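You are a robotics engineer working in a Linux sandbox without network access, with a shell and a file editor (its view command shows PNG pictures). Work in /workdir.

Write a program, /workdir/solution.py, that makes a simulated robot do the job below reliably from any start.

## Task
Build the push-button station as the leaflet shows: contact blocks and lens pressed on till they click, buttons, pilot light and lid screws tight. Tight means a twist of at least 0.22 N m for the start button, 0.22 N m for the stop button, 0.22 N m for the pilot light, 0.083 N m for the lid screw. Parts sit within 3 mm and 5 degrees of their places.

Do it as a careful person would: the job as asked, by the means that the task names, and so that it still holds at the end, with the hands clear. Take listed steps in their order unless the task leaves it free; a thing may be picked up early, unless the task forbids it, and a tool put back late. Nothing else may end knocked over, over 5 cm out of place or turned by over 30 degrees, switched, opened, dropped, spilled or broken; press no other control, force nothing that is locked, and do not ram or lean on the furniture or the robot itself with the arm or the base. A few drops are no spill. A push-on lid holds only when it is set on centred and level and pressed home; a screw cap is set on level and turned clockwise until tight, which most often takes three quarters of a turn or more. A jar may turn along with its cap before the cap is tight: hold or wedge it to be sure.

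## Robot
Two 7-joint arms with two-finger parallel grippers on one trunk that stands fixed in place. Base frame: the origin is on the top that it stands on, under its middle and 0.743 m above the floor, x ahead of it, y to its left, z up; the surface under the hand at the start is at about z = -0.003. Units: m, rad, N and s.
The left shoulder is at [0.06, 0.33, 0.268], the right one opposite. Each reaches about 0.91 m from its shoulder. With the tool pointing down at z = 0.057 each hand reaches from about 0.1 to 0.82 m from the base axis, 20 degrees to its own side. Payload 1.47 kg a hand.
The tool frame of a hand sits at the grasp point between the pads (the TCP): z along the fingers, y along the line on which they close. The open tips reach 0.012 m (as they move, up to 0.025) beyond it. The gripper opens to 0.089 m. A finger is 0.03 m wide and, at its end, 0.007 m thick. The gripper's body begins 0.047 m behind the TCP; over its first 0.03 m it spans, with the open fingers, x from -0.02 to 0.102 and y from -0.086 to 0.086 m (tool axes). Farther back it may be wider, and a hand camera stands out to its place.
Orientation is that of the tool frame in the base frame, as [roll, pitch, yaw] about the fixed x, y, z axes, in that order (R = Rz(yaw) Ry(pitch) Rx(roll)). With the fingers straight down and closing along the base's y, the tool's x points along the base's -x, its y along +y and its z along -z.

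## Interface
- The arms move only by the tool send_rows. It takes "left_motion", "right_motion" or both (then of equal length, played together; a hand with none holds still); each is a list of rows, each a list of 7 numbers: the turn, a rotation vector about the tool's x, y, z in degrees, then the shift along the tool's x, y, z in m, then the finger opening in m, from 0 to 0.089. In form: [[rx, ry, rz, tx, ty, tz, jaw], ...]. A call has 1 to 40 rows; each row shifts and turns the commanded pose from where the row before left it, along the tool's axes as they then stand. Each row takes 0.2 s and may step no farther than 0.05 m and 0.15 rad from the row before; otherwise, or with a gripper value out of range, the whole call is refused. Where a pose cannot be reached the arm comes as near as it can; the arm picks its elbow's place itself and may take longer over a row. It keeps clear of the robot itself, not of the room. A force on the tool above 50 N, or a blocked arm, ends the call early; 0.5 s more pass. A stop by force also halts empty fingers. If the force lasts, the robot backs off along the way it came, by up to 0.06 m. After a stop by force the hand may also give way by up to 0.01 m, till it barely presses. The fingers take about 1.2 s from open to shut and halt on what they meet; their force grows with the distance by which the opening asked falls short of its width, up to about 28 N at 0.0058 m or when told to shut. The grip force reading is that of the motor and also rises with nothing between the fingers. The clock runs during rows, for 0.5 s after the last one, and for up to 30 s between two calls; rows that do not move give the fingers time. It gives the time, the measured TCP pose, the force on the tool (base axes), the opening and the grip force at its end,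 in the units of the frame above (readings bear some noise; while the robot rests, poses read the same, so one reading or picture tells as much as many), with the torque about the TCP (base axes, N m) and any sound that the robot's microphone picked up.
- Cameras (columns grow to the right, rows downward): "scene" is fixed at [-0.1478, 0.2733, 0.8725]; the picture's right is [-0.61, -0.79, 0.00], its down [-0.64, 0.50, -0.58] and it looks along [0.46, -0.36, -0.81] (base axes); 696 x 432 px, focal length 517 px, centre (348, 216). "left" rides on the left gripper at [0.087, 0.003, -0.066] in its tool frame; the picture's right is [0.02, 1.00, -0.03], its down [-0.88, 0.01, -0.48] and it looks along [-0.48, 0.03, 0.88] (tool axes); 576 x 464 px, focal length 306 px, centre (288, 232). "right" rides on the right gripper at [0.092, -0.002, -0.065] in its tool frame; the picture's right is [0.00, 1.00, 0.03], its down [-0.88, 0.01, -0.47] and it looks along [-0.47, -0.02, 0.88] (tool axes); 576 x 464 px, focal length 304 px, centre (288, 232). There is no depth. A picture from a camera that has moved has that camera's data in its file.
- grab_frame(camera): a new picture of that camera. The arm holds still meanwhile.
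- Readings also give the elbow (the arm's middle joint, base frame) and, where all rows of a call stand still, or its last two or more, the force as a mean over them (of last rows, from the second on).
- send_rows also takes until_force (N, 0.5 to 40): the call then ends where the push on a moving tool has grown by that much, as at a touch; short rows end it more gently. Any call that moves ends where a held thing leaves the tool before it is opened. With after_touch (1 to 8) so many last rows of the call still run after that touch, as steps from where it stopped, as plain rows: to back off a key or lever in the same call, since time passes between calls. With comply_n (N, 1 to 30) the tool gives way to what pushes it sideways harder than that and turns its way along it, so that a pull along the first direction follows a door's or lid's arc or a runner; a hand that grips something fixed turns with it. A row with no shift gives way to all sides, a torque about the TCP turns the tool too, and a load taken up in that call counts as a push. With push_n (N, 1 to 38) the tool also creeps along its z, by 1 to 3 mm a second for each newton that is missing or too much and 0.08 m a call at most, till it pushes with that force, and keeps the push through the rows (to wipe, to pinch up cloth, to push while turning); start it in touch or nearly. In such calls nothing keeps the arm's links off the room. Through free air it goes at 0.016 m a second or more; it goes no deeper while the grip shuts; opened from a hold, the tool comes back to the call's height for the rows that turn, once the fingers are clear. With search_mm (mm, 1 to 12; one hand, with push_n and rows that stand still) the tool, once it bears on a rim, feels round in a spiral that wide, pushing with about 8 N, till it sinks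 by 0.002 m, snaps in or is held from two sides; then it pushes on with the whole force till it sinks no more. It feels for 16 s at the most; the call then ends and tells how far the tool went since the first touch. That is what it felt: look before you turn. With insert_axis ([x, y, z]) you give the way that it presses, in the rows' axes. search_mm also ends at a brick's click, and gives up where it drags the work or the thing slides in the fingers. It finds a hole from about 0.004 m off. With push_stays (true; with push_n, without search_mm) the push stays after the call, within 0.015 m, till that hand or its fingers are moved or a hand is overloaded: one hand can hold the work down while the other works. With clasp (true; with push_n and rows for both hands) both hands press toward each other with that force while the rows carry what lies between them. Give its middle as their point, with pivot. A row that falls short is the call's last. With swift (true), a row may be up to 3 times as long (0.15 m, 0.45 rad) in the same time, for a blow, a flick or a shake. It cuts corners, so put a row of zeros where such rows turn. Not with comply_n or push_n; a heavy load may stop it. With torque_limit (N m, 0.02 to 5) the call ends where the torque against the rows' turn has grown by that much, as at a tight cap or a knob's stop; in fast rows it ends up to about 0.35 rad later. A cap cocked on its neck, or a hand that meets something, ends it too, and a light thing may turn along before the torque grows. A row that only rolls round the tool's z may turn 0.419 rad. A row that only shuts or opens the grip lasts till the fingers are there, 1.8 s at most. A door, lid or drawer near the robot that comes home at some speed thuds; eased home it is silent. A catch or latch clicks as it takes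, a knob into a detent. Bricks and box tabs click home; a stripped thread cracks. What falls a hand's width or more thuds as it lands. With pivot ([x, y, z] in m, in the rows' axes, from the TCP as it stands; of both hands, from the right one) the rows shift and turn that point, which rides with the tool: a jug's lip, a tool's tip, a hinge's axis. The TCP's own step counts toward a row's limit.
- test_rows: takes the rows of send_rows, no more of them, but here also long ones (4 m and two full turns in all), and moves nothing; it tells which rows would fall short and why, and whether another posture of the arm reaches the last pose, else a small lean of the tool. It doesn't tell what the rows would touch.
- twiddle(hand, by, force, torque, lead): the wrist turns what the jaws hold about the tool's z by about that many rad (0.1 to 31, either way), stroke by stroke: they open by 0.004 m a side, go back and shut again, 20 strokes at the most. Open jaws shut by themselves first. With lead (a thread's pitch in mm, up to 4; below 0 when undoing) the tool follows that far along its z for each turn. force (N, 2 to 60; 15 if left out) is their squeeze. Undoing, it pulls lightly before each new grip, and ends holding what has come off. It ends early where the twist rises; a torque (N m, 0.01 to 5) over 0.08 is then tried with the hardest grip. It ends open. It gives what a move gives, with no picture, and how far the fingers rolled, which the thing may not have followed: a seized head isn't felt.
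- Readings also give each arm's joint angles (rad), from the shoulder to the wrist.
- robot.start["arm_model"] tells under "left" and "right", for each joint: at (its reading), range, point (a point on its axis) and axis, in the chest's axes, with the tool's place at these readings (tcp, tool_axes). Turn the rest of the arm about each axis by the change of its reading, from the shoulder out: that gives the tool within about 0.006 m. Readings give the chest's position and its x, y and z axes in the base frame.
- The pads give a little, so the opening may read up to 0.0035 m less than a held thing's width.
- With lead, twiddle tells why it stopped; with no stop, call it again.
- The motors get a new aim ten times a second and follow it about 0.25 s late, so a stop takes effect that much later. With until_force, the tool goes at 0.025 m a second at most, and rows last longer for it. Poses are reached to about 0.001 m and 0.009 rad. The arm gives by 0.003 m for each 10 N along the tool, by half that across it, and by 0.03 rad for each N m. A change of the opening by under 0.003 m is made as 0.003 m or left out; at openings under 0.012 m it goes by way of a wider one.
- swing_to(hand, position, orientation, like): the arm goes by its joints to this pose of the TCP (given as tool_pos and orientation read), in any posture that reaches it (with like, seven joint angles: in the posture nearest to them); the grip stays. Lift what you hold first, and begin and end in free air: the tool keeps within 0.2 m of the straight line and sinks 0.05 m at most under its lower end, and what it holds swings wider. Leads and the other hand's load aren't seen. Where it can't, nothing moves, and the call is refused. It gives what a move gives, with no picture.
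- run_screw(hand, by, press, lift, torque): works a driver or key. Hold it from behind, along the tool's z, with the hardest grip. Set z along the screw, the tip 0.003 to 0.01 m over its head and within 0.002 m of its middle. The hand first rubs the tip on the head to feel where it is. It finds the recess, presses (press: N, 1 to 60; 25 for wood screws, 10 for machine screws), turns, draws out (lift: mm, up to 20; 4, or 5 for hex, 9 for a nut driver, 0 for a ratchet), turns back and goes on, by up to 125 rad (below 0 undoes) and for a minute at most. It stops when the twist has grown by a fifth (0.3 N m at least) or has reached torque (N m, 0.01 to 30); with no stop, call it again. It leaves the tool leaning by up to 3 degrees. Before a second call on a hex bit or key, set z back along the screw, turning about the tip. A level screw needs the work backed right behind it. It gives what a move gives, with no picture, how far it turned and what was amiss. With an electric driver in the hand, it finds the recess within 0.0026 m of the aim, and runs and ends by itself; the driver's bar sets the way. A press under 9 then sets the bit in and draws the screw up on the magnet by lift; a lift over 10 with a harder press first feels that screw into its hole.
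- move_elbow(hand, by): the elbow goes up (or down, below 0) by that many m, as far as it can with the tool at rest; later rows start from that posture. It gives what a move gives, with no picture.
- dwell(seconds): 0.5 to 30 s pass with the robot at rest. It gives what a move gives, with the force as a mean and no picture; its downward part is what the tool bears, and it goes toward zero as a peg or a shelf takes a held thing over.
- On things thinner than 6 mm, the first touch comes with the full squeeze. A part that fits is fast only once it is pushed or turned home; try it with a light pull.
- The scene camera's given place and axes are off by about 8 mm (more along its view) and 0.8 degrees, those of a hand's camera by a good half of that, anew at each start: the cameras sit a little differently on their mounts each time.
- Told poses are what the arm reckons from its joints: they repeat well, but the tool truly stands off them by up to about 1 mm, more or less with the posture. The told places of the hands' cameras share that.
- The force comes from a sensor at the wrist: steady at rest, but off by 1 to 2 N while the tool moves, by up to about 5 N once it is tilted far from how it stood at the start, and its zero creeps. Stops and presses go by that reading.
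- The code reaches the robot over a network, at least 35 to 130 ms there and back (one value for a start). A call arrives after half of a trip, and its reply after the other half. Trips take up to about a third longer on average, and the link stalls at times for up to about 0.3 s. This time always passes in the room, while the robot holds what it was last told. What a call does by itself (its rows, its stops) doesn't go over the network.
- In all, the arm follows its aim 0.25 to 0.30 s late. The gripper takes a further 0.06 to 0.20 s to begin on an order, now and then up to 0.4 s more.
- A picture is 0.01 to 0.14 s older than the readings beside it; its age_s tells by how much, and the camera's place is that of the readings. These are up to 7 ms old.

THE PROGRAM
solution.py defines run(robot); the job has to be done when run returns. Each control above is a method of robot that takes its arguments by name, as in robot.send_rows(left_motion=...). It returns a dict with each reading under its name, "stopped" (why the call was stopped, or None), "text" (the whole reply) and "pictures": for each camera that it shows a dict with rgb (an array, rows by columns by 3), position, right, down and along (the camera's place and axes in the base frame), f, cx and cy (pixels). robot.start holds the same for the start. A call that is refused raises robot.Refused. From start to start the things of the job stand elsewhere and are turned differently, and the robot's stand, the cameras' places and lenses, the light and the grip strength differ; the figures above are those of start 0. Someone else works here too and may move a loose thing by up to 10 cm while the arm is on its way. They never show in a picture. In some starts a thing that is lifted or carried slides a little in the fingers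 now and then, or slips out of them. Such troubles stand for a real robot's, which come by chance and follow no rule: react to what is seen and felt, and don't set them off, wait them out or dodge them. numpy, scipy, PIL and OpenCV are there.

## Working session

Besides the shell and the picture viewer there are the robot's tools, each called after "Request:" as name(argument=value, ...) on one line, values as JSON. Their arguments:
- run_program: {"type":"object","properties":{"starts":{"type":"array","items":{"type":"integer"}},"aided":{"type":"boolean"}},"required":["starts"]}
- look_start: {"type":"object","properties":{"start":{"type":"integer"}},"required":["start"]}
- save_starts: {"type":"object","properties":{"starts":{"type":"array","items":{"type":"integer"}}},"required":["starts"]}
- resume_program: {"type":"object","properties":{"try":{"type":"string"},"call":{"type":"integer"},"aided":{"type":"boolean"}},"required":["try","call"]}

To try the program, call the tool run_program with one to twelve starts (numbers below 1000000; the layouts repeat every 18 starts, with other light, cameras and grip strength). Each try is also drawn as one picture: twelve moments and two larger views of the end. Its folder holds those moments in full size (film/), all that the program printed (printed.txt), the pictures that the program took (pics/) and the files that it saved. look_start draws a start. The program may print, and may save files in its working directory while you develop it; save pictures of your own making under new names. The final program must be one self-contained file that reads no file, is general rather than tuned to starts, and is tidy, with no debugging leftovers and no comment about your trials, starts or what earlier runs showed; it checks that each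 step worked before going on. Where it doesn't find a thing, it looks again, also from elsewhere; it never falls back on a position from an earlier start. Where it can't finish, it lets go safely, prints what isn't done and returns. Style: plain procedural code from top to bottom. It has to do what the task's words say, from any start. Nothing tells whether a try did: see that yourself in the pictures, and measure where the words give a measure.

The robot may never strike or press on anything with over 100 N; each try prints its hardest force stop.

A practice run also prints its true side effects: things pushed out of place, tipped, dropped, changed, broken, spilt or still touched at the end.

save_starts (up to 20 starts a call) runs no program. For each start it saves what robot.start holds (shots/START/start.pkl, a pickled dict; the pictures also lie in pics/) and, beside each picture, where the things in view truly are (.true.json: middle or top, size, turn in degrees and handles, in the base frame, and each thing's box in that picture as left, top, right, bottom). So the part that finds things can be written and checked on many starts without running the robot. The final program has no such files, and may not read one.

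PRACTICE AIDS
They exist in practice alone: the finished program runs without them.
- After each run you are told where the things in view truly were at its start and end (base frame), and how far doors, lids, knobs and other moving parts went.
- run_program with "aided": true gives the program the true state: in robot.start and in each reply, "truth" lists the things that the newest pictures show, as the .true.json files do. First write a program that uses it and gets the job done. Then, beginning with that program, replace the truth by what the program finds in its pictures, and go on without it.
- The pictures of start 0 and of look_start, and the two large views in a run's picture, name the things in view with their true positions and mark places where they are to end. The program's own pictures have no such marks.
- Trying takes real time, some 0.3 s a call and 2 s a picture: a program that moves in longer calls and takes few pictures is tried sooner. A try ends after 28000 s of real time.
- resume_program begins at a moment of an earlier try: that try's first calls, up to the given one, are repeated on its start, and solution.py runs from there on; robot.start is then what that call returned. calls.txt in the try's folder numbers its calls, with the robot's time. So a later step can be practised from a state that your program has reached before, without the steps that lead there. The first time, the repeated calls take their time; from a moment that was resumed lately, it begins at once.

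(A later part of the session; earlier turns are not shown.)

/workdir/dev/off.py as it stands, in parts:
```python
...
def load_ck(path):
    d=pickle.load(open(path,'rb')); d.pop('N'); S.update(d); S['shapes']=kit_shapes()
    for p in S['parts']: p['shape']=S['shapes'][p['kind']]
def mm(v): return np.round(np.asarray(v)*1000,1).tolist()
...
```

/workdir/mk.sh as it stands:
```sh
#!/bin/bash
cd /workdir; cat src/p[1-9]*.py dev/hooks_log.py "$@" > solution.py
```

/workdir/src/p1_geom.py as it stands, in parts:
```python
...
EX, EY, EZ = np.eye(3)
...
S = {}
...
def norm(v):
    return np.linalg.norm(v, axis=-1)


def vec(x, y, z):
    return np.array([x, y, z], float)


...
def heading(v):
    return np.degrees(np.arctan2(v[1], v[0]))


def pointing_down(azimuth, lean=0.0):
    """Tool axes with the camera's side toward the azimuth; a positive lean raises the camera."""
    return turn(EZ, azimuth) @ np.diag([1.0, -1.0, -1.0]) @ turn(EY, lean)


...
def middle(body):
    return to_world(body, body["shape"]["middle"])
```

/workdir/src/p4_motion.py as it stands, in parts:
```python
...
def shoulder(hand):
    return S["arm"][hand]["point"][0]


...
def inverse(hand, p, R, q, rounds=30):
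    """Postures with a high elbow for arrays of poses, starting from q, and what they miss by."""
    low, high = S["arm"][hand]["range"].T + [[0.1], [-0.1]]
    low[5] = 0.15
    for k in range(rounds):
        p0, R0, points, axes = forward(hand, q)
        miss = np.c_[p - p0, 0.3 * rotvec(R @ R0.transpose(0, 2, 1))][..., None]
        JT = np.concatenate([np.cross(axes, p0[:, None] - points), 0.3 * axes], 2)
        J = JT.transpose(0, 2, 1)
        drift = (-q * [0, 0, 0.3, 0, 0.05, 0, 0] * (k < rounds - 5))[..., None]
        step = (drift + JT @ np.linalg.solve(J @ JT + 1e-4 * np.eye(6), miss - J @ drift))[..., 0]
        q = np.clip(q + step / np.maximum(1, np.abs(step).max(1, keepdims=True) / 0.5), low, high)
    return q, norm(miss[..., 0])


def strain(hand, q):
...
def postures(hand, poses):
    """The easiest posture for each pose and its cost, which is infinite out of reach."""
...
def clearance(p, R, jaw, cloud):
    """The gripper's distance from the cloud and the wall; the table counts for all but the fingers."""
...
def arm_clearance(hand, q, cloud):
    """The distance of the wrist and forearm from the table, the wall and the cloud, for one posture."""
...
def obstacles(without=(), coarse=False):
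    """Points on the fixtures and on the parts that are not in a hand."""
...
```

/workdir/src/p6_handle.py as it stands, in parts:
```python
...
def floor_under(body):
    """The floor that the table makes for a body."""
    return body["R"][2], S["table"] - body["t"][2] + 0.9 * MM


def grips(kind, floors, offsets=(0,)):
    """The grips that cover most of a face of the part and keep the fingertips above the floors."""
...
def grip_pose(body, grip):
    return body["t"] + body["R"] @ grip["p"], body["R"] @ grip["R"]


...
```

```bash
cd /workdir; cat src/p5_survey.py
```

```text
# ---------------------------------------------------------------- maps of the table

def cell_points(z=0.0):
    return np.dstack(np.meshgrid(np.arange(MAP_SIZE[0]), np.arange(MAP_SIZE[1]), [0])) * CELL + vec(*MAP_CORNER, z)


def on_map(view, image, z):
    """The image as it falls on the map's cells at this height."""
    camera = np.array([[view["f"], 0, view["mid"][0]], [0, view["f"], view["mid"][1]], [0, 0, 1]]) @ view["C"].T
    warp = camera @ np.c_[EX * CELL, EY * CELL, vec(*MAP_CORNER, z) - view["c"]]
    ahead = warp[2, 0] * np.arange(MAP_SIZE[0]) + warp[2, 1] * np.arange(MAP_SIZE[1])[:, None] + warp[2, 2] > 0
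    return cv2.warpPerspective(image, warp, MAP_SIZE, flags=cv2.INTER_NEAREST | cv2.WARP_INVERSE_MAP) * ahead


def cell_of(points):
    index = np.clip(np.round((points[..., :2] - MAP_CORNER) / CELL).astype(int), 0, np.array(MAP_SIZE) - 1)
    return index[..., 1], index[..., 0]


def disc(cells):
    return cv2.getStructuringElement(cv2.MORPH_ELLIPSE, (2 * cells + 1, 2 * cells + 1))


def plain_patches(view):
    """Labels the smooth patches whose tint is near the table's; the wall is one of them."""
    tone = cv2.GaussianBlur(tones(view), (0, 0), 2)
    slope = np.hypot(*(cv2.Sobel(tone[..., 2], cv2.CV_32F, k, 1 - k) for k in (0, 1))) / 8
    plain = (norm(tone[..., :2] - S["tint"][view["hand"]]) < 0.15) & (slope < 0.013) & (paint(view) > 0)
    return cv2.connectedComponents(cv2.erode(np.uint8(plain), disc(3)), connectivity=4, ltype=cv2.CV_16U)[1]


def find_wall(views):
    """Grows the known table top; the wall rises at that edge of it which has plain surface beyond."""
    points, top = cell_points(), S["home"]
    patches = [on_map(view, plain_patches(view), S["table"]) * (norm(points - view["c"]) < 1.0) for view in views]
    bare = [on_map(view, paint(view), S["table"]) & bit("table") > 0 for view in views]
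    plain = sum(labels > 0 for labels in patches)
    for _ in range(4):
        votes = 0
        for labels, mask in zip(patches, bare):
            known = np.bincount(labels[top & mask], minlength=labels.max() + 1) / (np.bincount(labels.ravel()) + 1)
            votes = votes + ((known > 0.04)[labels] & mask & (labels > 0))
        pieces = cv2.connectedComponents(cv2.erode(np.uint8(S["home"] | (votes > 0.5 * plain)), disc(1)))[1]
        top = pieces == np.median(pieces[S["home"]])
    S["top"] = top
    top, plain = (points[::3, ::3][mask[::3, ::3]] for mask in (top, plain > 0))
    best = -1
    for azimuth in range(-75, 76):
        normal = turn(EZ, azimuth)[:, 0]
        edge = np.percentile(top @ normal, 99.8)
        score = np.sum(top @ normal > edge - 0.05) * (50 + np.sum(np.abs(plain @ normal - edge - 0.1) < 0.08))
        if score > best:
            best, S["wall"] = score, (normal, edge + 0.012)


def carve(view):
    """Lowers the height map wherever the view looks through to the bare table."""
    bare = cv2.erode(np.uint8(paint(view) & bit("table") > 0), disc(1))
    for height in LAYERS:
        clear = on_map(view, bare, S["table"] + height) > 0
        S["height"][clear] = np.minimum(S["height"][clear], height)
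        if abs(height - 0.15) < MM:
            S["aloft"] &= ~clear


def colour_votes(views, colour, z):
    """Per cell, the share of the views that show this colour at this height."""
    votes, seen = np.zeros((2,) + MAP_SIZE[::-1], np.float32)
    for view in views:
        flat = on_map(view, paint(view), z)
        votes += flat & bit(colour) > 0
        seen += flat > 0
    return votes / np.maximum(seen, 1), seen


# ---------------------------------------------------------------- finding parts

def views_of(point, views, most):
    """The nearest views that have the point in sight."""
    showing = [view for view in views if unblocked(view, point + lattice([EX, EY], [0.01] * 2, 0.01)).all()]
    return sorted(showing, key=lambda view: norm(view["c"] - point))[:most]


def main_colour(kind):
    marks = {"base": "black", "lid": "yellow", "lens": "amber", "screw": "metal", "start": "green", "stop": "red",
             "pilot": "white"}
    return marks.get(kind.split()[0], kind.split()[0])


def likely_places(kind, way, views, allowed):
    """Where patches of the kind's colour and size show in the views."""
    body = resting(kind, way, np.zeros(3))
    shape = body["shape"]
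    marked = (shape["colour"] == COLOURS.index(main_colour(kind))) & ((shape["normal"] @ way.T)[:, 2] > 0.5)
    top = to_world(body, shape["skin"][marked] if marked.any() else shape["skin"])
    votes = colour_votes(views, main_colour(kind), np.median(top[:, 2]))[0] * allowed
    width = max(0.7 * np.sqrt(top[:, :2].var(0).sum()) / CELL, 1.5)
    soft = cv2.GaussianBlur(votes, (0, 0), width)
    halo = cv2.GaussianBlur(votes, (0, 0), 2.5 * width)
    peaks = (soft == cv2.dilate(soft, disc(int(width)))) & (soft > 0.1) & (halo < 0.75 * soft)
    return cell_points(middle(body)[2])[peaks][np.argsort(-(soft - halo)[peaks])]


def search(kind, way, place, views, span=None, others=()):
    """The best fit of a part that rests this way near the place, with its mark."""
    size = norm(np.ptp(S["shapes"][kind]["cloud"], axis=0))
    span = span or 0.006 + 0.15 * size
    shifts = lattice([EX, EY], [span] * 2, max(span / 9, 1.2 * MM))
    trials = []
    for yaw in np.arange(0, 1 if is_round(kind) and abs(way[2, 2]) > 0.99 else 360, 4 if size > 0.1 else 12):
        body = resting(kind, turn(EZ, yaw) @ way, place)
        shift, score = best_shift(body, views, shifts, 2.0, others)
        trials.append((score, {**body, "t": body["t"] + shift}))
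    scores = np.array([score for score, _ in trials])
    peaks = np.flatnonzero((scores >= np.roll(scores, 1)) & (scores >= np.roll(scores, -1)))
    fits = [refine(trials[k][1], views, ON_TABLE, others) for k in peaks[np.argsort(-scores[peaks])][:4]]
    return max(({**fit, "mark": judge(fit, views, others)} for fit in fits), key=lambda fit: fit["mark"])


def convincing(fit):
    return fit["mark"] > LEAST_MARK.get(fit["kind"], 0.28)


def overlap(a, b):
    """The larger share of either body's outline points that lie within the other."""
    return max(inside(one["shape"], to_body(one, to_world(two, two["shape"]["cloud"][::5])), 1.5 * MM).mean()
               for one, two in ((a, b), (b, a)))


def sightings(kind, way, views, allowed, most):
    found = []
    for place in likely_places(kind, way, views, allowed)[:most]:
        near = views_of(place, views, 3)
        if near:
            found.append(search(kind, way, place, near))
    return found


def table_top():
    """The cells within the outline of the known table top."""
    outline = cv2.convexHull(cv2.findNonZero(np.uint8(S["top"])))
    return cv2.fillConvexPoly(np.zeros(MAP_SIZE[::-1], np.uint8), outline, 1) > 0


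def open_ground():
    """The table top but for the robot's feet and the leaflet."""
    blocked = cv2.dilate(opened(S["height"] > 0.07, 18), disc(18)) & opened(S["height"] > 0, 15)
    feet = np.min([norm(cell_points()[..., :2] - foot[:2]) for foot in (*map(shoulder, HANDS), 0 * EZ)], 0) < 0.07
    return table_top() & (blocked == 0) & ~feet


def find_parts(wanted, views, allowed):
    """Gives each wanted part the best fit of its kind that no other part has taken."""
    for attempt in range(3):
        found = []
        for kind in sorted({part["kind"] for part in wanted if part["t"] is None}):
            for way in resting_ways(kind)[attempt:attempt + 1]:
                found += sightings(kind, way, views, allowed, 14 if kind == "screw" else 3 if kind in ("base", "lid") else 8)
        for fit in sorted(found, key=lambda fit: -fit["mark"] - 0.1 * (fit["kind"] != "screw")):
            free = [part for part in wanted if part["kind"] == fit["kind"] and part["t"] is None]
            taken = [part for part in S["parts"] if part["t"] is not None and "held" not in part]
            if free and convincing(fit) and all(overlap(fit, part) < 0.4 for part in taken):
                free[0].update(fit)


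def footprints(parts):
    mask = np.zeros(MAP_SIZE[::-1], np.uint8)
    for part in parts:
        cells = np.int32(cell_of(to_world(part, part["shape"]["cloud"]))[::-1]).T.copy()
        cv2.fillConvexPoly(mask, cv2.convexHull(cells), 1)
    return mask


def opened(mask, cells):
    return cv2.morphologyEx(np.uint8(mask), cv2.MORPH_OPEN, disc(cells))


def map_fixtures():
    """Points on all that stands on the table but the parts: stands, the screwdriver, the leaflet and the robot."""
    parts, points = footprints(part for part in S["parts"] if part["t"] is not None), cell_points()
    standing, from_wall = (S["height"] > 0.006) & table_top(), S["wall"][1] - points @ S["wall"][0]
    cores = opened(standing & (cv2.dilate(parts, disc(4)) == 0), 3)
    height = S["height"] * standing * cv2.dilate(cores, disc(4)) * (cv2.dilate(parts, disc(1)) == 0)
    handle = cv2.dilate(opened(S["aloft"] & (height > 0.03), 3), disc(2)) > 0
    height[handle] = np.maximum(height[handle], 0.23)
    leaflet = opened((height > 0) & (from_wall > 0) & (from_wall < 0.3), 35)
    if leaflet.any():
        foot = np.percentile(from_wall[leaflet > 0], 99.5) + 0.006
        face = (cv2.dilate(leaflet, disc(18)) > 0) & (from_wall < foot)
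        height[face] = np.minimum(height, 2.4 * (foot - from_wall))[face]
    for hand in HANDS:
        out = (points - shoulder(hand))[..., :2]
        height[np.abs(out).max(-1) < 0.08] = 0.015 * (height > 0)[np.abs(out).max(-1) < 0.08]
        height[norm(out) < 0.066] = LAYERS[-1]
    height[norm(points) < 0.056] = LAYERS[-1]
    clouds = []
    for low, high in zip(LAYERS, LAYERS[1:]):
        above = np.uint8(height > low + MM)
        outer = (above > cv2.erode(above, disc(2))) | (above > 0) & (height < high + MM)
        gap = 2 if low < 0.06 else 4
        clouds.append(points[::gap, ::gap][outer[::gap, ::gap]] + EZ * (S["table"] + high - 2 * MM))
    S["fixtures"], S["taken"] = np.vstack(clouds), (height > 0) | ~table_top()


# ---------------------------------------------------------------- looking around

def snap(hand):
    picture = S["robot"].grab_frame(camera=hand)["pictures"][hand]
    return make_view(picture, hand, tool(hand), float(reading(hand, "width")))


def camera_pose(hand, target, distance, R):
    """The tool pose with these axes whose camera has the target in its middle."""
    place, along = S["camera"][hand]
    return target - R @ (place + distance * along), R


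def learn_tint(hand, views):
    """The table's tint in this hand's camera, from the ground between the shoulders and the hands."""
    points = cell_points(S["table"])[S["home"]][::20]
    seen = np.vstack([sample(tones(view), project(view, points[unblocked(view, points)]))[:, :2] for view in views])
    tint = np.median(seen, 0)
    for radius in (0.15, 0.08, 0.06):
        tint = np.median(seen[norm(seen - tint) < max(radius, np.percentile(norm(seen - tint), 10))], 0)
    S["tint"][hand] = tint


def begin(robot):
    S.update(robot=robot, last=robot.start, scale=1.0, table=-0.005, parts=[], working="left", camera={}, aim={},
             tint={}, level={}, jaw={hand: OPEN for hand in HANDS}, mount={hand: np.zeros(6) for hand in HANDS},
             wall=(EX, 0.55), shapes=kit_shapes(), height=np.full(MAP_SIZE[::-1], LAYERS[-1], np.float32),
             aloft=np.ones(MAP_SIZE[::-1], bool))
    load_arms(robot.start)
    corners = []
    for hand in HANDS:
        picture, (p, R) = robot.start["pictures"][hand], tool(hand)
        S["camera"][hand] = ((picture["position"] - p) @ R, picture["along"] @ R)
        corners += [shoulder(hand) * [1, 0.6, 0] + 0.04 * EX, 0.75 * p]
    home = cv2.convexHull(np.int32(cell_of(np.array(corners))[::-1]).T.copy())
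    S["home"] = cv2.fillConvexPoly(np.zeros(MAP_SIZE[::-1], np.uint8), home, 1) > 0
    S["fixtures"] = lattice([EX, EY], [0.6, 0.8], 0.03) + vec(0.5, 0, 0.25)


def look_around(hand):
    """Pictures all round from near the hand's start; they also show how its camera sits."""
    p, R = tool(hand)
    out = (p - shoulder(hand)) * [1, 1, 0]
    move(hand, vec(*p[:2], max(p[2], 0.36)))
    place, views = vec(*(shoulder(hand) + unit(out) * min(norm(out), 0.36))[:2], 0.36), []
    side = np.sign(np.cross(out, R[:, 0])[2])
    for roll, jaw in ((135, OPEN), (45, 0.05), (-45, 0.015), (-135, OPEN)):
        S["jaw"][hand] = jaw
        move(hand, place, pointing_down(heading(out) + side * roll))
        views.append(snap(hand))
    rough_mount(hand, views)
    for view in views:
        set_mount(view, S["mount"][hand])
    learn_tint(hand, views)
    return views


def view_from(hand, target, distance, leans, azimuths=range(0, 360, 30)):
    """A picture with the target in its middle, from the easiest of these poses; None if there is none."""
    choices = [(azimuth, lean) for azimuth in azimuths for lean in leans]
    poses = [camera_pose(hand, target, distance, pointing_down(*choice)) for choice in choices]
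    q, cost = postures(hand, poses)
    cost += [0.04 * abs(lean - leans[0]) + 0.2 * norm(rotvec(R.T @ tool(hand)[1])) for (_, lean), (_, R) in zip(choices, poses)]
    cloud = obstacles(coarse=True)
    for k in np.argsort(cost)[:np.isfinite(cost).sum()]:
        if min(path_clearance(hand, *zip(poses[k]), cloud), arm_clearance(hand, q[k], cloud)) > 0.02:
            return snap(hand) if travel(hand, *poses[k]) else None
    return None


def nearest_hand(point):
    return min(HANDS, key=lambda hand: norm(point - shoulder(hand)))


def sweep(offset):
    """Pictures straight down on the table, in rows along the wall."""
    normal, distance = S["wall"]
    along = np.cross(EZ, normal)
    centre = np.mean([S["robot"].start[f"{hand}_tool_pos"] for hand in HANDS], 0) @ along
    spots = [normal * (distance - back - offset) + along * (centre + side + offset) + 0.41 * EZ
             for side in (0.42, 0.21, 0, -0.21, -0.42) for back in (0.26, 0.5)]
    views, top = [], table_top()
    for hand in sorted(HANDS, key=lambda hand: hand != S["working"]):
        for spot in spots:
            if nearest_hand(spot) == hand and top[cell_of(spot)]:
                views.append(view_from(hand, spot, 0, (28, 14, 0)))
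    return [view for view in views if view]


def calibrate(views):
    """Finds the lid and the base, and from them the kit's scale, the table's height and the cameras' seats."""
    base, lid = S["parts"][:2]
    fits = []
    for S["scale"] in (0.95, 1.0, 1.05):
        fits += [(fit["mark"], S["scale"], fit) for fit in sightings("lid", np.eye(3), views, open_ground(), 2)]
    if not fits:
        return False
    _, S["scale"], fit = max(fits, key=lambda entry: entry[0])
    lid.update(fit)
    fine_mount(nearest_hand(lid["t"]), views, [lid], (6, 4, 3, 2, 2, 1))
    S["table"] = lid["t"][2]
    find_parts([base], views, open_ground())
    if base["t"] is None:
        return False
    map_fixtures()
    scales = []
    for hand in sorted(HANDS, key=lambda hand: hand != S["working"]):
        near = min((lid, base), key=lambda part: norm(part["t"] - shoulder(hand)) + 0.25 * (part is base))
        close = [view_from(hand, middle(near), 0.2, (0, 14, -10, 28), range(first, first + 120, 20))
                 for first in (0, 120, 240)]
        views += [view for view in close if view]
        fine_mount(hand, views, [base, lid])
        S["level"][hand] = near["t"][2]
        scales += [S["scale"]] * (1 + 10 * sum(map(bool, close)) * (2 if near is lid else 1))
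    S["scale"], S["table"] = np.mean(scales), S["level"][S["working"]]
    return True


def survey():
    """Finds the wall, the fixtures and the parts; what stays unfound is looked for from elsewhere."""
    views = look_around("left") + look_around("right")
    find_wall(views)
    park("right")
    S["parts"] = [{"kind": kind, "shape": S["shapes"][kind], "t": None} for kind in KINDS]
    known = False
    for offset in (0, 0.08, -0.08):
        views += sweep(offset)
        find_wall(views)
        for view in views:
            carve(view)
        known = known or calibrate(views)
        if known:
            find_parts(S["parts"], views, open_ground())
            map_fixtures()
        if all(part["t"] is not None for part in S["parts"]):
            break
    return views
```

```bash
cd /workdir; cat src/p6_handle.py; cat dev/hooks_log.py dev/x.py dev/e7.py dev/off.py dev/vw.py dev/t6.py dev/t7.py
```

```text
# ---------------------------------------------------------------- choosing grips
# A grip holds the tool's pose in the part's frame. A floor is a plane in that frame, as an upward
# way and a height, that the fingertips must stay above.

def floor_under(body):
    """The floor that the table makes for a body."""
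    return body["R"][2], S["table"] - body["t"][2] + 0.9 * MM


def grips(kind, floors, offsets=(0,)):
    """The grips that cover most of a face of the part and keep the fingertips above the floors."""
    found, scale, ups = [], S["scale"], np.array([up for up, _ in floors])
    turning = (ups @ ups[0]).min() < 0.7
    for axis, width, half, foot, top in grip_faces(kind, ups[0]):
        if np.abs(ups @ axis).max() > 0.45:
            continue
        centre = vec(*S["shapes"][kind]["middle"][:2], (foot + top) / 2 * MM) * scale
        face = lattice([np.cross(axis, EZ), EZ], [half, (top - foot) / 2], 0.7) * MM * scale
        width, down = width * MM * scale, -unit(ups[0] - axis * (axis @ ups[0]))
        for lean in range(-80, 81, 8) if turning else (0, -12, 12, -24, 24, -40, 40):
            ahead = turn(axis, lean) @ down
            if (ups @ ahead).max() > -0.12:
                continue
            side, slides = np.cross(axis, ahead), np.arange(-14, 14.1) * MM
            depths = np.full(len(slides), (face @ ahead).max() + 5 * MM)
            for up, height in floors:
                spare = (centre + np.outer(slides, side)) @ up - height - 15.7 * MM * abs(side @ up)
                depths = np.minimum(depths, (spare - (width / 2 + 7 * MM) * abs(axis @ up)) / -(ahead @ up))
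            cover = np.minimum(14.6 * MM - np.abs(face @ side - slides[:, None]), depths[:, None] - MM - face @ ahead)
            cover = np.clip(cover / (2 * MM), 0, 1).mean(1)
            best = np.argmax(cover * (1 - 8 * np.abs(slides)))
            for k in {int(np.clip(best + offset, 0, len(slides) - 1)) for offset in offsets}:
                if cover[k] > (0.08 if turning else 0.005):
                    p = centre + side * slides[k] + ahead * (depths[k] - pad_tip(width) - MM)
                    cost = 0.6 * (1 - cover[k]) + 0.03 * abs(k - best) + (0 if turning else 0.04 * abs(lean))
                    found += [{"p": p, "R": np.c_[sign * side, sign * axis, ahead], "width": width, "cost": cost}
                              for sign in (1, -1)]
    return found


def grip_pose(body, grip):
    return body["t"] + body["R"] @ grip["p"], body["R"] @ grip["R"]


def grip_costs(hand, pairs, cloud):
    """For pairs of body and grip: what reach and lack of room cost; infinite where it cannot be done."""
    poses = [grip_pose(body, grip) for body, grip in pairs]
    if not poses:
        return np.zeros(0)
    q, cost = postures(hand, poses)
    for k in np.flatnonzero(np.isfinite(cost)):
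        (p, R), jaw = poses[k], pairs[k][1]["width"] + 4 * MM
        near = cloud[np.abs(cloud[:, :2] - (p - 0.1 * R[:, 2])[:2]).max(1) < 0.22]
        room = min(clearance(p + EZ * lift, R, jaw, near) for lift in (0, 0.04))
        room = min(room, arm_clearance(hand, q[k], cloud[::4]))
        cost[k] += 1.5 * (1 - min(room / 0.015, 1)) ** 2 + 0.002 / room if room > 0.4 * MM else np.inf
    return cost


def choose(body, part, goals, choices):
    """The best hand, grip and goal for taking the part from the body's pose to a goal, with the cost."""
    cloud, plans = obstacles([part]), []
    choices = [grip for grip in choices if over_table(*grip_pose(goals[0], grip), grip["width"]) > 8 * MM]
    for hand in HANDS:
        first = grip_costs(hand, [(body, grip) for grip in choices], cloud) + [grip["cost"] for grip in choices]
        ranked = np.argsort(first)[:min(np.isfinite(first).sum(), max(240 // len(goals), 3))]
        pairs = [(goal, choices[k]) for k in ranked for goal in goals]
        costs = grip_costs(hand, pairs, cloud) + np.repeat(first[ranked], len(goals)) + 0.5 * (hand != S["working"])
        plans += [(cost + goal.get("cost", 0), hand, grip, goal) for cost, (goal, grip) in zip(costs, pairs)]
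    return min(plans, key=lambda plan: plan[0], default=(np.inf, None, None, None))


def free_spots(part, hands, count=4):
    """Clear places on the table near the part that all these hands reach well."""
    others = [other for other in S["parts"] if other is not part and other["t"] is not None]
    room = cv2.distanceTransform(np.uint8(~S["taken"] & (footprints(others) == 0)), cv2.DIST_L2, 5) * CELL
    points = cell_points(S["table"])
    score = 10 * np.minimum(room, 0.1) - 0.5 * norm(points - middle(part)) - 0.5 * norm(points - S["parts"][0]["t"])
    for hand in hands:
        score -= 8 * np.maximum(np.abs(norm(points[..., :2] - shoulder(hand)[:2]) - 0.42) - 0.12, 0)
    score[(room < 0.012 + norm(np.ptp(part["shape"]["cloud"], axis=0)) / 2)
          | (points @ S["wall"][0] > S["wall"][1] - 0.18)] = -np.inf
    spots = []
    while len(spots) < count and np.isfinite(score.max()):
        spots.append(points.reshape(-1, 3)[score.argmax()])
        score[norm(points - spots[-1]) < 0.08] = -np.inf
    return spots


# ---------------------------------------------------------------- taking and setting down

def hold(hand, part, offset, axes):
    """Notes how the part sits in the hand."""
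    p, R = tool(hand)
    part.update({"held": hand, "in hand": (offset, axes), "t": p + R @ offset, "R": R @ axes})


def tool_for(part, goal):
    """The tool pose that brings the held part to the goal."""
    offset, axes = part["in hand"]
    R = goal["R"] @ axes.T
    return goal["t"] - R @ offset, R


def neighbours(part):
    return [other for other in S["parts"] if other is not part and other["t"] is not None
            and norm(middle(other) - middle(part)) < (0.14 if {other["kind"], part["kind"]} & {"base", "lid"} else 0.07)]


def settle(part, views):
    """A fresh fit of a part on the table, if it still lies about where it did."""
    others, body = neighbours(part), resting(part["kind"], part["R"], middle(part))
    body["t"] = body["t"] + best_shift(body, views, lattice([EX, EY], [5 * MM] * 2, 0.6 * MM), 1.5, others)[0]
    fit = refine(body, views, ON_TABLE, others, reaches=(6, 4, 3, 2, 2, 1))
    return {**fit, "mark": judge(fit, views, others)}


def fit_in_hand(hand, part, view):
    hold(hand, part, *part["in hand"])
    p, R = tool(hand)
    fit = refine(part, [view], (1.5 * MM, 0.3 * MM, 1.5 * MM, 0.005, 0.05, 0.005), frame=R, reaches=(6, 4, 3, 2, 2, 1))
    note("in hand", part["kind"], mm((fit["t"] - part["t"]) @ R), np.degrees(rotvec(fit["R"] @ part["R"].T) @ R).round(1), judge(fit, [view]))
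    hold(hand, part, (fit["t"] - p) @ R, R.T @ fit["R"])


def descend(hand, p, R, force=4.0, before=3 * MM, beyond=3 * MM):
    """Goes down to the pose and a little beyond, the last bit slowly; tells whether it touched."""
    reply = move(hand, p + EZ * before, R, step=0.01, until_force=force + 4)
    if not reply["stopped"]:
        reply = move(hand, p - EZ * beyond, R, step=MM, until_force=force)
    return bool(reply["stopped"])


def rise(hand, height):
    return move(hand, aim(hand)[0] + EZ * height, step=0.02)


def pick(hand, part, grip):
    p, R = grip_pose(part, grip)
    room = clearance(p, R, grip["width"], obstacles([part]))
    if not travel(hand, p + 0.065 * EZ, R):
        return False
    set_jaw(hand, grip["width"] + 2 * np.clip(room - 1.5 * MM, 2 * MM, 6 * MM))
    fit = settle(part, [snap(hand)])
    note("settle", part["kind"], mm(fit["t"] - part["t"]), np.degrees(rotvec(fit["R"] @ part["R"].T)).round(1), fit["mark"])
    part.update(fit)
    p, R = grip_pose(part, grip)
    move(hand, p + 0.045 * EZ, R)
    move(hand, p, R, step=0.01, until_force=8)
    width = set_jaw(hand, 0)
    p, R = tool(hand)
    offset = (part["t"] - p) @ R
    offset[1] = -(grip["p"] @ grip["R"])[1]
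    hold(hand, part, offset, grip["R"].T)
    rise(hand, 0.05)
    return True


def let_go(hand, part, gap=4 * MM):
    hold(hand, part, *part["in hand"])
    del part["held"]
    set_jaw(hand, reading(hand, "width") + 2 * gap + 1.5 * MM)


def set_down(hand, part, goal):
    p, R = tool_for(part, goal)
    if not travel(hand, p + 0.04 * EZ, R):
        return False
    fit_in_hand(hand, part, snap(hand))
    descend(hand, *tool_for(part, goal))
    let_go(hand, part)
    rise(hand, 0.06)
    part.update(resting(part["kind"], goal["R"], middle(part)))
    return True


def upright(body):
    return body["R"][2, 2] > 0.85


def stagings(part, ways, hands):
    """Poses on clear places in which the part could be set down for a new grip."""
    return [resting(part["kind"], turn(EZ, yaw) @ way, spot)
            for way in ways for spot in free_spots(part, hands) for yaw in range(0, 360, 30)]


def plan_step(part, goals, floor):
    """The next carry of the part: to a goal if a grip allows it, else to a place with better grips."""
    kind = part["kind"]
    offsets = (0, -4, 4) if family(kind) in ("block", "grommet") else (0,)

    def last_carry(body):
        choices = grips(kind, [floor_under(body), floor], offsets)
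        return choose(body, part, goals, [grip for grip in choices if kind == "screw" or grip["R"][2, 2] < -0.999
                                          and (family(kind) != "plate" or abs(grip["R"][1, 1]) > 0.9)])

    def carry(body, targets):
        return choose(body, part, targets, grips(kind, [floor_under(body), floor_under(targets[0])]))

    plan = last_carry(part)
    if plan[0] < 6:
        return plan, True
    hands = [min(HANDS, key=lambda hand: norm(goals[0]["t"] - shoulder(hand)))]
    ready = stagings(part, resting_ways(kind)[:1] if kind == "screw" else [np.eye(3)], hands)
    if kind != "screw":
        plan = carry(part, ready)
    if plan[0] > 3.5:
        same = stagings(part, [nearest_way(part)], hands)
        for body in same[:24]:
            body["cost"] = 1 + min((last_carry(body) if kind == "screw" else carry(body, ready[:12:4]))[0], 8) / 2
        plan = min(plan, carry(part, same[:24]), key=lambda plan: plan[0])
    return plan, False


def nearest_way(body):
    """The body's axes, levelled to the nearest way in which it can rest on the table."""
    up = body["R"][2]
    if is_round(body["kind"]):
        tilt = min((angle_between(way[2], EZ) for way in resting_ways(body["kind"])),
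                   key=lambda tilt: abs(tilt - angle_between(up, EZ)))
        level = turn(np.cross(EZ, up) + 1e-9 * EX, tilt)[:, 2]
    else:
        level = np.sign(up) * (np.abs(up) == np.abs(up).max())
    return body["R"] @ turn(np.cross(level, up) + 1e-9 * EX, angle_between(level, up))

import pickle, time
_LOG=open('log.txt','w')
def log(*a): print(*a,file=_LOG,flush=True)
_T0=time.time(); _command=command; _N=[0]
def command(control, **kw):
    t=time.time(); _N[0]+=1
    try: r=_command(control, **kw)
    except S['robot'].Refused as e:
        log(_N[0],control,'REFUSED',e); raise
    h=kw.get('hand') or ('left' if 'left_motion' in kw else 'right')
    opt={k:(np.round(v,3).tolist() if not isinstance(v,str) else v) for k,v in kw.items() if 'motion' not in k and k not in('hand','like','orientation')}
    extra=[l for l in r['text'].split('\n') if not l.startswith(('clock','left_','right_','chest','left joints allow','right joints allow'))]
    extra=[l.replace('the force on the tool changed by as much as was asked','TOUCH').replace("; the commanded pose now lies on the row's line, as far along as the tool got",'') for l in extra]
    log(_N[0],'%.1f/%.0f'%(r['clock'],time.time()-_T0),control,h[0],len(kw.get(h+'_motion',[])),opt,np.round(np.array(r[h+'_tool_pos'])*1000,1).tolist(),'F',r[h+'_force'],'T',r[h+'_wrist_torque'],'w',r[h+'_width'],'g',r[h+'_grasp_force'],'q',np.round(r[h+'_joint angles'],1).tolist(),*extra)
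    return r
_snap=snap
def snap(hand):
    _N[0]+=1
    r = S["robot"].grab_frame(camera=hand); picture=r["pictures"][hand]
    if 'truth' in r: pickle.dump(r['truth'],open('t%04d.pkl'%_N[0],'wb'))
    args=(picture, hand, tool(hand), float(reading(hand, "width")))
    pickle.dump(args,open('v%04d.pkl'%_N[0],'wb')); log(_N[0],'snap',hand,'%.0f'%(time.time()-_T0))
    return make_view(*args)

import sys as _sys
def checkpoint(name):
    d={k:v for k,v in S.items() if k not in ('robot','shapes','last')}
    d['parts']=[{k:v for k,v in p.items() if k!='shape'} for p in S['parts']]
    d['N']=_N[0]; d['last']={k:v for k,v in S['last'].items() if k!='pictures'}
    pickle.dump(d,open('ck_%s.pkl'%name,'wb')); log('CHECKPOINT',name,_N[0])
def restore(robot,path):
    d=pickle.load(open(path,'rb')); _N[0]=d.pop('N'); S.update(d); S['robot']=robot; S['shapes']=kit_shapes()
    for p in S['parts']: p['shape']=S['shapes'][p['kind']]
def mm(v): return np.round(np.asarray(v)*1000,1).tolist()
def show_parts():
    log('scale',S['scale'],'table',S['table'],'wall',heading(S['wall'][0]),S['wall'][1],{h:mm(S['mount'][h]) for h in HANDS})
    for p in S['parts']: log(' ',p['kind'],None if p['t'] is None else (mm(middle(p)),round(heading(p['R'][:,1])-90),round(angle_between(p['R'][:,2],EZ)),round(p.get('mark',0),2)))
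def note(*a): log('   #',*a)

def seat(part,x,y,z,yaw=0):
    base=S['parts'][0]
    return {"kind":part['kind'],"shape":part['shape'],"t":to_world(base,vec(x,y,z)*MM),"R":base['R']@turn(EZ,yaw),"yaw":yaw}
def bring(part,goals,floor):
    for k in range(4):
        t=time.process_time()
        (cost,hand,grip,goal),last=plan_step(part,goals,floor)
        note('plan',part['kind'],round(cost,2),hand,last,mm(grip['p']),'lean',round(angle_between(grip_pose(part,grip)[1][:,2],-EZ)),mm(goal['t']),round(time.process_time()-t,1))
        assert pick(hand,part,grip) and reading(hand,'width')>grip['width']-0.004
        if last: return hand,goal
        assert set_down(hand,part,goal)
def fit_station(view,held):
    base,lid=S['parts'][:2]; main=lid if 'seat' in lid else base
    others=[p for p in S['parts'] if p is not main and p is not base and ('seat' in p or p is held) and (main is base or p is held or p['seat'][2]>40)]
    b=dict(main); b['t']=b['t']+best_shift(b,[view],lattice([EX,EY],[4*MM]*2,0.8*MM),1.5,others)[0]
    fit=refine(b,[view],(0.003,0.003,0.0005,0.001,0.001,0.02),others,reaches=(6,4,3,2,2,1))
    note('station',mm(fit['t']-main['t']),np.degrees(rotvec(fit['R']@main['R'].T)).round(2),judge(fit,[view],others))
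    base['R']=turn(EZ,heading(fit['R'][:,0])); base['t']=fit['t']-(EZ*24.1*MM*S['scale'] if main is lid else 0)
    for p in S['parts']:
        if 'seat' in p: s=seat(p,*p['seat']); p['t'],p['R']=s['t'],s['R']
def where(hand,part):
    hold(hand,part,*part['in hand']); return mm(to_body(S['parts'][0],part['t']))
def over(part,x,y,z,yaws,floor,high,low):
    hand,goal=bring(part,[seat(part,x,y,z,k) for k in yaws],(EZ,floor*MM*S['scale'])); yaw=goal['yaw']
    assert travel(hand,*tool_for(part,seat(part,x,y,high,yaw)))
    if part['kind']=='lid':
        assert travel(hand,*tool_for(part,seat(part,x,-95,high,yaw)))
    view=snap(hand); fit_in_hand(hand,part,view); fit_station(view,part)
    move(hand,*tool_for(part,seat(part,x,y,low+15,yaw)))
    move(hand,*tool_for(part,seat(part,x,y,low+3,yaw)),step=0.01,until_force=8)
    return hand,yaw
def probe(hand,part,x,y,zs,yaw,fmax):
    for z in zs:
        r=move(hand,*tool_for(part,seat(part,x,y,z,yaw))); note(z,where(hand,part))
        if r[hand+'_force'][2]>fmax: break
def finish(hand,part,s,gap=0.002):
    let_go(hand,part,gap); rise(hand,0.06); part['seat']=s; st=seat(part,*s); part['t'],part['R']=st['t'],st['R']; view=snap(hand); fit_station(view,None)
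    fit=refine(part,[view],(0.002,0.002,0.002,0.03,0.03,0.03),neighbours(part))
    note('placed',mm(to_body(S['parts'][0],fit['t'])),judge(fit,[view],neighbours(part)))
def press(hand,part,f):
    hold_still(hand,6,push_n=f); note(where(hand,part))
    hold_still(hand,6,push_n=1); note(where(hand,part))
def run(robot):
    restore(robot,'/workdir/runs/016_start0/ck_lid.pkl')
    P=S['parts']
    part=P[10]
    hand,yaw=over(part,-52,4,58,(0,),0.9,100,61); snap(hand)
    probe(hand,part,-52,4,[62,61,60,59,58,57,56],yaw,6); snap(hand)
    finish(hand,part,(-52,4,58,yaw))
    checkpoint('plate')
    part=P[13]
    hand,yaw=over(part,-52,4,48.7,range(0,360,30),14.5,100,61); snap(hand)
    probe(hand,part,-52,4,[62,60,58,56,54,52,50,48],yaw,5); snap(hand)
    checkpoint('button')
import pickle,glob,os,sys,time
for f in ('p1_geom','p2_parts','p3_vision','p4_motion','p5_survey'):
    exec(compile(open('/workdir/src/%s.py'%f).read(),f,'exec'))
class Rb: pass
def load_run(d,start=None):
    r=Rb(); r.start=pickle.load(open(start or d+'/start.pkl','rb')); begin(r)
    vs=[]
    for f in sorted(glob.glob(d+'/v*.pkl')):
        v=make_view(*pickle.load(open(f,'rb'))); v['name']=f[-8:-4]
        t=f[:-9]+'t'+f[-8:]
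        if os.path.exists(t): v['truth']=pickle.load(open(t,'rb'))
        vs.append(v)
    return vs
RUNS={0:'/workdir/runs/007_start0',**{k:'/workdir/runs/009_start%d'%k for k in (1,2,3,4,5,6,7,11,12,13,14,17)}}
def sheet(ims,name,W=1400):
    rows=[[]]
    for im in ims:
        im=im[:,:W]
        if im.ndim==2: im=np.dstack([im]*3)
        if sum(i.shape[1] for i in rows[-1])+im.shape[1]>W: rows.append([])
        rows[-1].append(im)
    out=[]
    for r in rows:
        H=max(i.shape[0] for i in r); r=np.hstack([cv2.copyMakeBorder(i,0,H-i.shape[0],0,0,0) for i in r]); out.append(cv2.copyMakeBorder(r,0,0,0,W-r.shape[1],0))
    cv2.imwrite('/workdir/v/'+name+'.png',np.vstack(out)[:,:,::-1])
def load_ck(path):
    d=pickle.load(open(path,'rb')); d.pop('N'); S.update(d); S['shapes']=kit_shapes()
    for p in S['parts']: p['shape']=S['shapes'][p['kind']]
def mm(v): return np.round(np.asarray(v)*1000,1).tolist()
def getv(d,n): return make_view(*pickle.load(open('%s/v%04d.pkl'%(d,n),'rb')))
def overlay(v,bodies,zoom=1,centre=None,half=None,others=(),gamma=0.7):
    im=(255*(v['rgb']/255.)**gamma).astype(np.uint8)
    x0=y0=0
    if centre is not None:
        c=project(v,np.array(centre)); x0,y0=int(np.clip(c[0]-half,0,576-2*half)),int(np.clip(c[1]-half,0,464-2*half)); im=im[y0:y0+2*half,x0:x0+2*half]
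    im=cv2.resize(im,None,fx=zoom,fy=zoom,interpolation=cv2.INTER_CUBIC)
    for b in bodies:
        _,px,_=edge_samples(b,v,[o for o in others if o is not b])
        for u in (px-[x0,y0]+0.5)*zoom-0.5:
            u=np.round(u).astype(int)
            if 0<=u[0]<im.shape[1] and 0<=u[1]<im.shape[0]: im[u[1],u[0]]=(0,255,255)
    return im
# vw.py run cols scale crop n n n
import sys,pickle,cv2,numpy as np
d='/workdir/runs/'+sys.argv[1]; cols=int(sys.argv[2]); sc=float(sys.argv[3]); crop=sys.argv[4]
ims=[]
for n in sys.argv[5:]:
    im=np.array(pickle.load(open('%s/v%04d.pkl'%(d,int(n)),'rb'))[0]['rgb'],np.uint8)[:,:,::-1]
    im=(255*(im/255.)**0.7).astype(np.uint8)
    if crop!='-':
        x0,y0,x1,y1=map(int,crop.split(',')); im=im[y0:y1,x0:x1]
    im=cv2.resize(im,None,fx=sc,fy=sc,interpolation=cv2.INTER_CUBIC if sc>1 else cv2.INTER_AREA); cv2.putText(im,n,(3,14),0,0.5,(0,255,255),1); ims.append(im)
while len(ims)%cols: ims.append(ims[0]*0)
cv2.imwrite('/workdir/v/a.png',np.vstack([np.hstack(ims[i:i+cols]) for i in range(0,len(ims),cols)]))
exec(open('/workdir/dev/off.py').read()); exec(open('/workdir/src/p6_handle.py').read())
load_ck('runs/016_start0/ck_lid.pkl')
part=S['parts'][10]
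G=grips(part['kind'],[floor_under(part),(EZ,0.0009)]); print(len(G),floor_under(part))
cl=obstacles([part])
for g in G:
    p,R=grip_pose(part,g); print(mm(g['p']),g['R'][:,1].round(),g['R'][:,2].round(1),round(g['cost'],2),mm(clearance(p,R,g['width']+0.004,cl)),grip_costs('right',[(part,g)],cl))
im=np.zeros((900,640,3),np.uint8); o=np.argsort(cl[:,2]); c=cell_of(cl[o]); im[c]=cv2.applyColorMap(np.uint8(np.clip(cl[o,2]/0.2*255+30,0,255))[:,None],cv2.COLORMAP_JET)[:,0,::-1]
sheet([cv2.resize(im[100:700,50:520],None,fx=1.5,fy=1.5)],'a',720)
exec(open('/workdir/dev/off.py').read()); exec(open('/workdir/src/p6_handle.py').read())
ims=[]
for d in ('runs/010_start11','runs/011_start0'):
    vs=load_run(d); load_ck(d+'/ck_survey.pkl'); S['height'][:]=LAYERS[-1]
    for v in vs: set_mount(v,S['mount'][v['hand']]); carve(v)
    map_fixtures(); cl=obstacles(); print(len(S['fixtures']),len(cl))
    im=np.zeros((900,640,3),np.uint8); o=np.argsort(cl[:,2]); c=cell_of(cl[o]); im[c]=cv2.applyColorMap(np.uint8(np.clip(cl[o,2]/0.25*255+30,0,255))[:,None],cv2.COLORMAP_JET)[:,0,::-1]
    ims.append(cv2.dilate(im,np.ones((2,2)))[100:700,50:620])
    for part in S['parts'][10:13]:
        G=grips(part['kind'],[floor_under(part),(EZ,0.0009)]); print(part['kind'],[grip_costs(h,[(part,g) for g in G],obstacles([part])).min().round(2) for h in HANDS])
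sheet(ims,'a',1140)
for f in ('runs/016_start0/ck_lid.pkl','runs/011_start0/ck_survey.pkl'):
    c=pickle.load(open(f,'rb')); c.update({k:S[k] for k in('fixtures','taken','height','aloft')}); pickle.dump(c,open(f,'wb'))
```

View /workdir/start0/pics/000_scene.png

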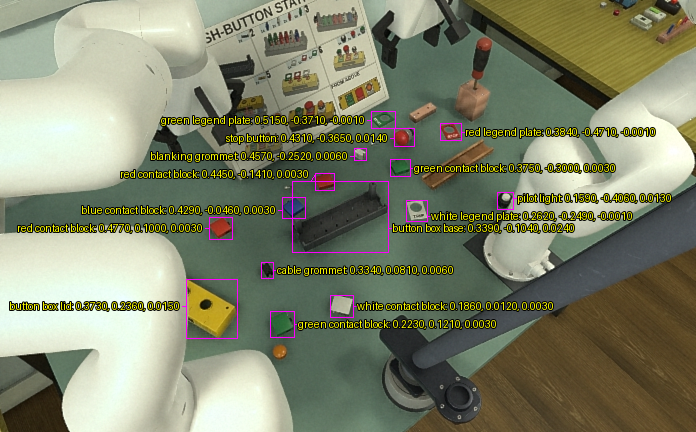

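```bash
cd /workdir; export OMP_NUM_THREADS=1 OPENBLAS_NUM_THREADS=1; time python dev/t7.py; python - <<'E'
exec(open('/workdir/dev/off.py').read()); exec(open('/workdir/src/p6_handle.py').read())
load_ck('runs/016_start0/ck_lid.pkl')
part=S['parts'][10]
print(mm(middle(part)),heading(part['R'][:,0]))
G=grips(part['kind'],[floor_under(part),(EZ,0.0009)]); print(len(G),floor_under(part))
cl=obstacles([part])
for g in G:
    p,R=grip_pose(part,g); q,c=postures('right',[(p,R)])
    print(mm(g['p']),R[:,0].round(1),g['R'][:,2].round(1),round(g['cost'],2),mm(clearance(p,R,g['width']+0.004,cl)),mm(clearance(p+0.04*EZ,R,g['width']+0.004,cl)),c.round(2),mm(arm_clearance('right',q[0],cl[::4])))
E
```

```text
15551 38469
green plate [np.float64(0.13), np.float64(0.07)]
red plate [np.float64(0.17), np.float64(0.2)]
white plate [np.float64(inf), np.float64(0.57)]
17068 39986
green plate [np.float64(inf), np.float64(inf)]
red plate [np.float64(inf), np.float64(0.48)]
white plate [np.float64(0.13), np.float64(1.21)]
[513.9, -372.1, -0.6] 177.22294541161372
12 (array([-2.54053180e-05,  6.31919662e-06,  1.00000000e+00]), np.float64(0.0008646465624391856))
[0.0, -7.0, 25.1] [-0. -1.  0.] [ 0. -0. -1.] 0.51 -2.3 13.7 [0.12] 121.8
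[0.0, -7.0, 25.1] [ 0.  1. -0.] [ 0. -0. -1.] 0.51 -2.3 13.7 [0.13] 121.9
[0.0, -2.5, 27.8] [-0.  -1.  -0.2] [ 0.  -0.2 -1. ] 1.07 -0.5 14.5 [0.21] 96.1
[0.0, -2.5, 27.8] [0.  1.  0.2] [ 0.  -0.2 -1. ] 1.07 -0.5 14.5 [0.28] 96.2
[0.0, -11.5, 27.8] [-0.  -1.   0.2] [ 0.   0.2 -1. ] 1.07 -2.9 13.3 [0.28] 143.8
[0.0, -11.5, 27.8] [ 0.   1.  -0.2] [ 0.   0.2 -1. ] 1.07 -2.9 13.3 [0.23] 143.8
[-0.0, -7.0, 23.7] [ 1. -0.  0.] [ 0.  0. -1.] 0.49 -4.0 -4.0 [0.] 121.6
[-0.0, -7.0, 23.7] [-1.  0. -0.] [ 0.  0. -1.] 0.49 22.5 33.7 [inf] 110.9
[-4.2, -7.0, 26.5] [ 1.  -0.  -0.2] [ 0.2  0.  -1. ] 1.07 -4.0 -4.0 [0.01] 98.4
[-4.2, -7.0, 26.5] [-1.   0.   0.2] [ 0.2  0.  -1. ] 1.07 7.4 20.9 [inf] 98.2
[4.2, -7.0, 26.5] [ 1.  -0.   0.2] [-0.2  0.  -1. ] 1.07 -4.0 -2.4 [0.85] 121.7
[4.2, -7.0, 26.5] [-1.   0.  -0.2] [-0.2  0.  -1. ] 1.07 14.3 36.0 [inf] 104.1
real	0m5.925s
user	0m6.788s
sys	0m0.411s
```

View /workdir/v/a.png

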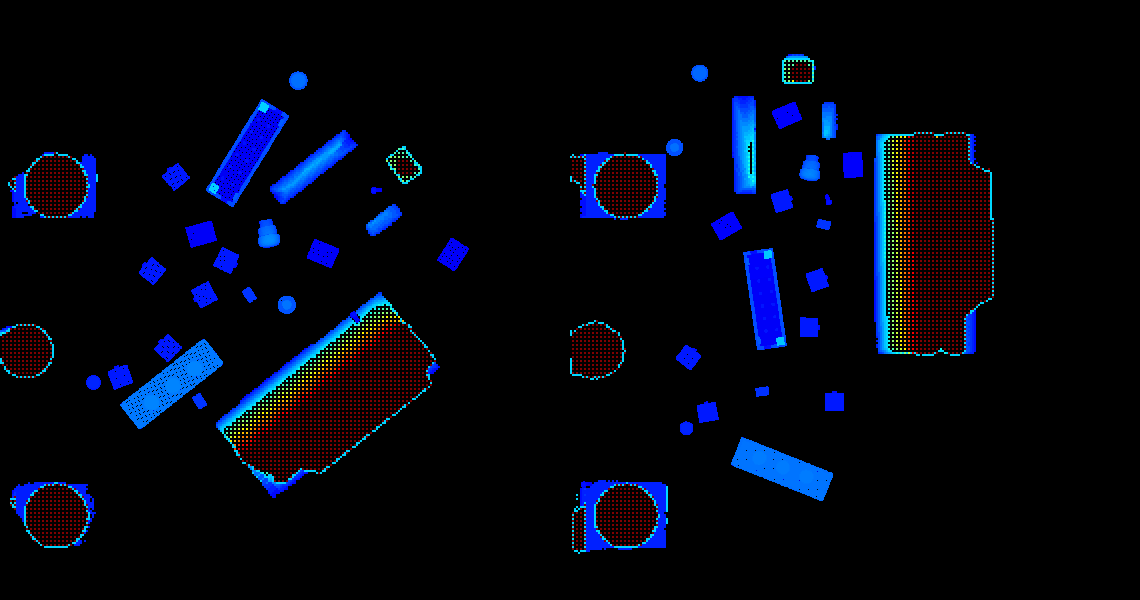

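```bash
cd /workdir; export OMP_NUM_THREADS=1 OPENBLAS_NUM_THREADS=1; python - <<'E'
s=open('src/p4_motion.py').read()
old=s[s.index("        JT = np.concatenate([np.cross(axes"):s.index("    return q, norm(miss[..., 0])")]
new='''        JT = np.concatenate([np.cross(axes, p0[:, None] - points), 0.3 * axes], 2)
        drift = (-q * [0, 0, 0.3, 0, 0.05, 0, 0] * (k < rounds - 5))[..., None]
        for _ in range(2):
            J = JT.transpose(0, 2, 1)
            step = (drift + JT @ np.linalg.solve(J @ JT + 1e-4 * np.eye(6), miss - J @ drift))[..., 0]
            JT = JT * ~((q <= low) & (step < 0) | (q >= high) & (step > 0))[..., None]
        q = np.clip(q + step / np.maximum(1, np.abs(step).max(1, keepdims=True) / 0.5), low, high)
'''
s=s.replace(old,new)
s=s.replace('''    low[5] = 0.15
''','''    low[5], low[6], high[6] = 0.15, low[6] + 0.05, high[6] - 0.05
''')
open('src/p4_motion.py','w').write(s)
E
python - <<'E'
exec(open('/workdir/dev/off.py').read()); exec(open('/workdir/src/p6_handle.py').read())
load_ck('runs/016_start0/ck_lid.pkl')
part=S['parts'][10]
print(S['arm']['right']['range'])
G=grips(part['kind'],[floor_under(part),(EZ,0.0009)]); print(len(G),floor_under(part))
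cl=obstacles([part])
for g in G[6:]:
    p,R=grip_pose(part,g); q,c=postures('right',[(p,R)])
    print(mm(g['p']),R[:,0].round(1),g['R'][:,2].round(1),round(g['cost'],2),mm(clearance(p,R,g['width']+0.004,cl)),c.round(2),q.round(2))
for r in (0.25,0.35,0.5,0.65,0.75):
  p=shoulder('right')*[1,1,0]+vec(r,0,0.03)
  q,c=postures('right',[(p,pointing_down(a)) for a in (160,170,180,190,200)]); print(r,c.round(2),q[2].round(2))
E
```

```text
[[-3.05433  3.05433]
 [-2.02458  2.05949]
 [-3.05433  3.05433]
 [-0.05236  3.15905]
 [-3.05433  3.05433]
 [-1.65806  3.10669]
 [-3.05433  3.05433]]
12 (array([-2.54053180e-05,  6.31919662e-06,  1.00000000e+00]), np.float64(0.0008646465624391856))
[-0.0, -7.0, 23.7] [ 1. -0.  0.] [ 0.  0. -1.] 0.49 -4.0 [0.] [[-0.09  0.33  0.    2.3   0.    0.51 -0.04]]
[-0.0, -7.0, 23.7] [-1.  0. -0.] [ 0.  0. -1.] 0.49 22.5 [1.77] [[ 0.32  0.36 -0.39  2.29  0.27  0.53  2.9 ]]
[-4.2, -7.0, 26.5] [ 1.  -0.  -0.2] [ 0.2  0.  -1. ] 1.07 -4.0 [0.01] [[-0.09  0.44 -0.    2.07 -0.01  0.84 -0.03]]
[-4.2, -7.0, 26.5] [-1.   0.   0.2] [ 0.2  0.  -1. ] 1.07 7.4 [1.86] [[ 0.37  0.49 -0.48  2.06  0.28  0.87  2.9 ]]
[4.2, -7.0, 26.5] [ 1.  -0.   0.2] [-0.2  0.  -1. ] 1.07 -4.0 [0.85] [[-0.1   0.26  0.01  2.5   0.04  0.18 -0.08]]
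[4.2, -7.0, 26.5] [-1.   0.  -0.2] [-0.2  0.  -1. ] 1.07 14.3 [2.34] [[ 0.11  0.26 -0.17  2.49  0.25  0.18  2.9 ]]
0.25 [2.01 2.83 3.13 2.83 2.  ] [-0.39 -0.29  0.51  3.01  0.36  0.41  2.9 ]
0.35 [0.75 2.12 2.16 2.11 0.75] [-1.6  -0.55  1.72  2.61  0.96  0.69  2.45]
0.5 [0.63 1.46 1.85 1.46 0.63] [ 0.45  0.46 -0.46  2.11  0.34  0.63  2.9 ]
0.65 [0.63 1.46 1.9  1.46 0.63] [-0.33  0.91  0.47  1.36 -0.45  0.98 -2.9 ]
0.75 [inf inf inf inf inf] [-0.09  1.47  0.7   0.29 -0.7   1.45 -2.9 ]
```

```bash
cd /workdir; ./mk.sh dev/x.py dev/e7.py
```

```text
(no output)
```

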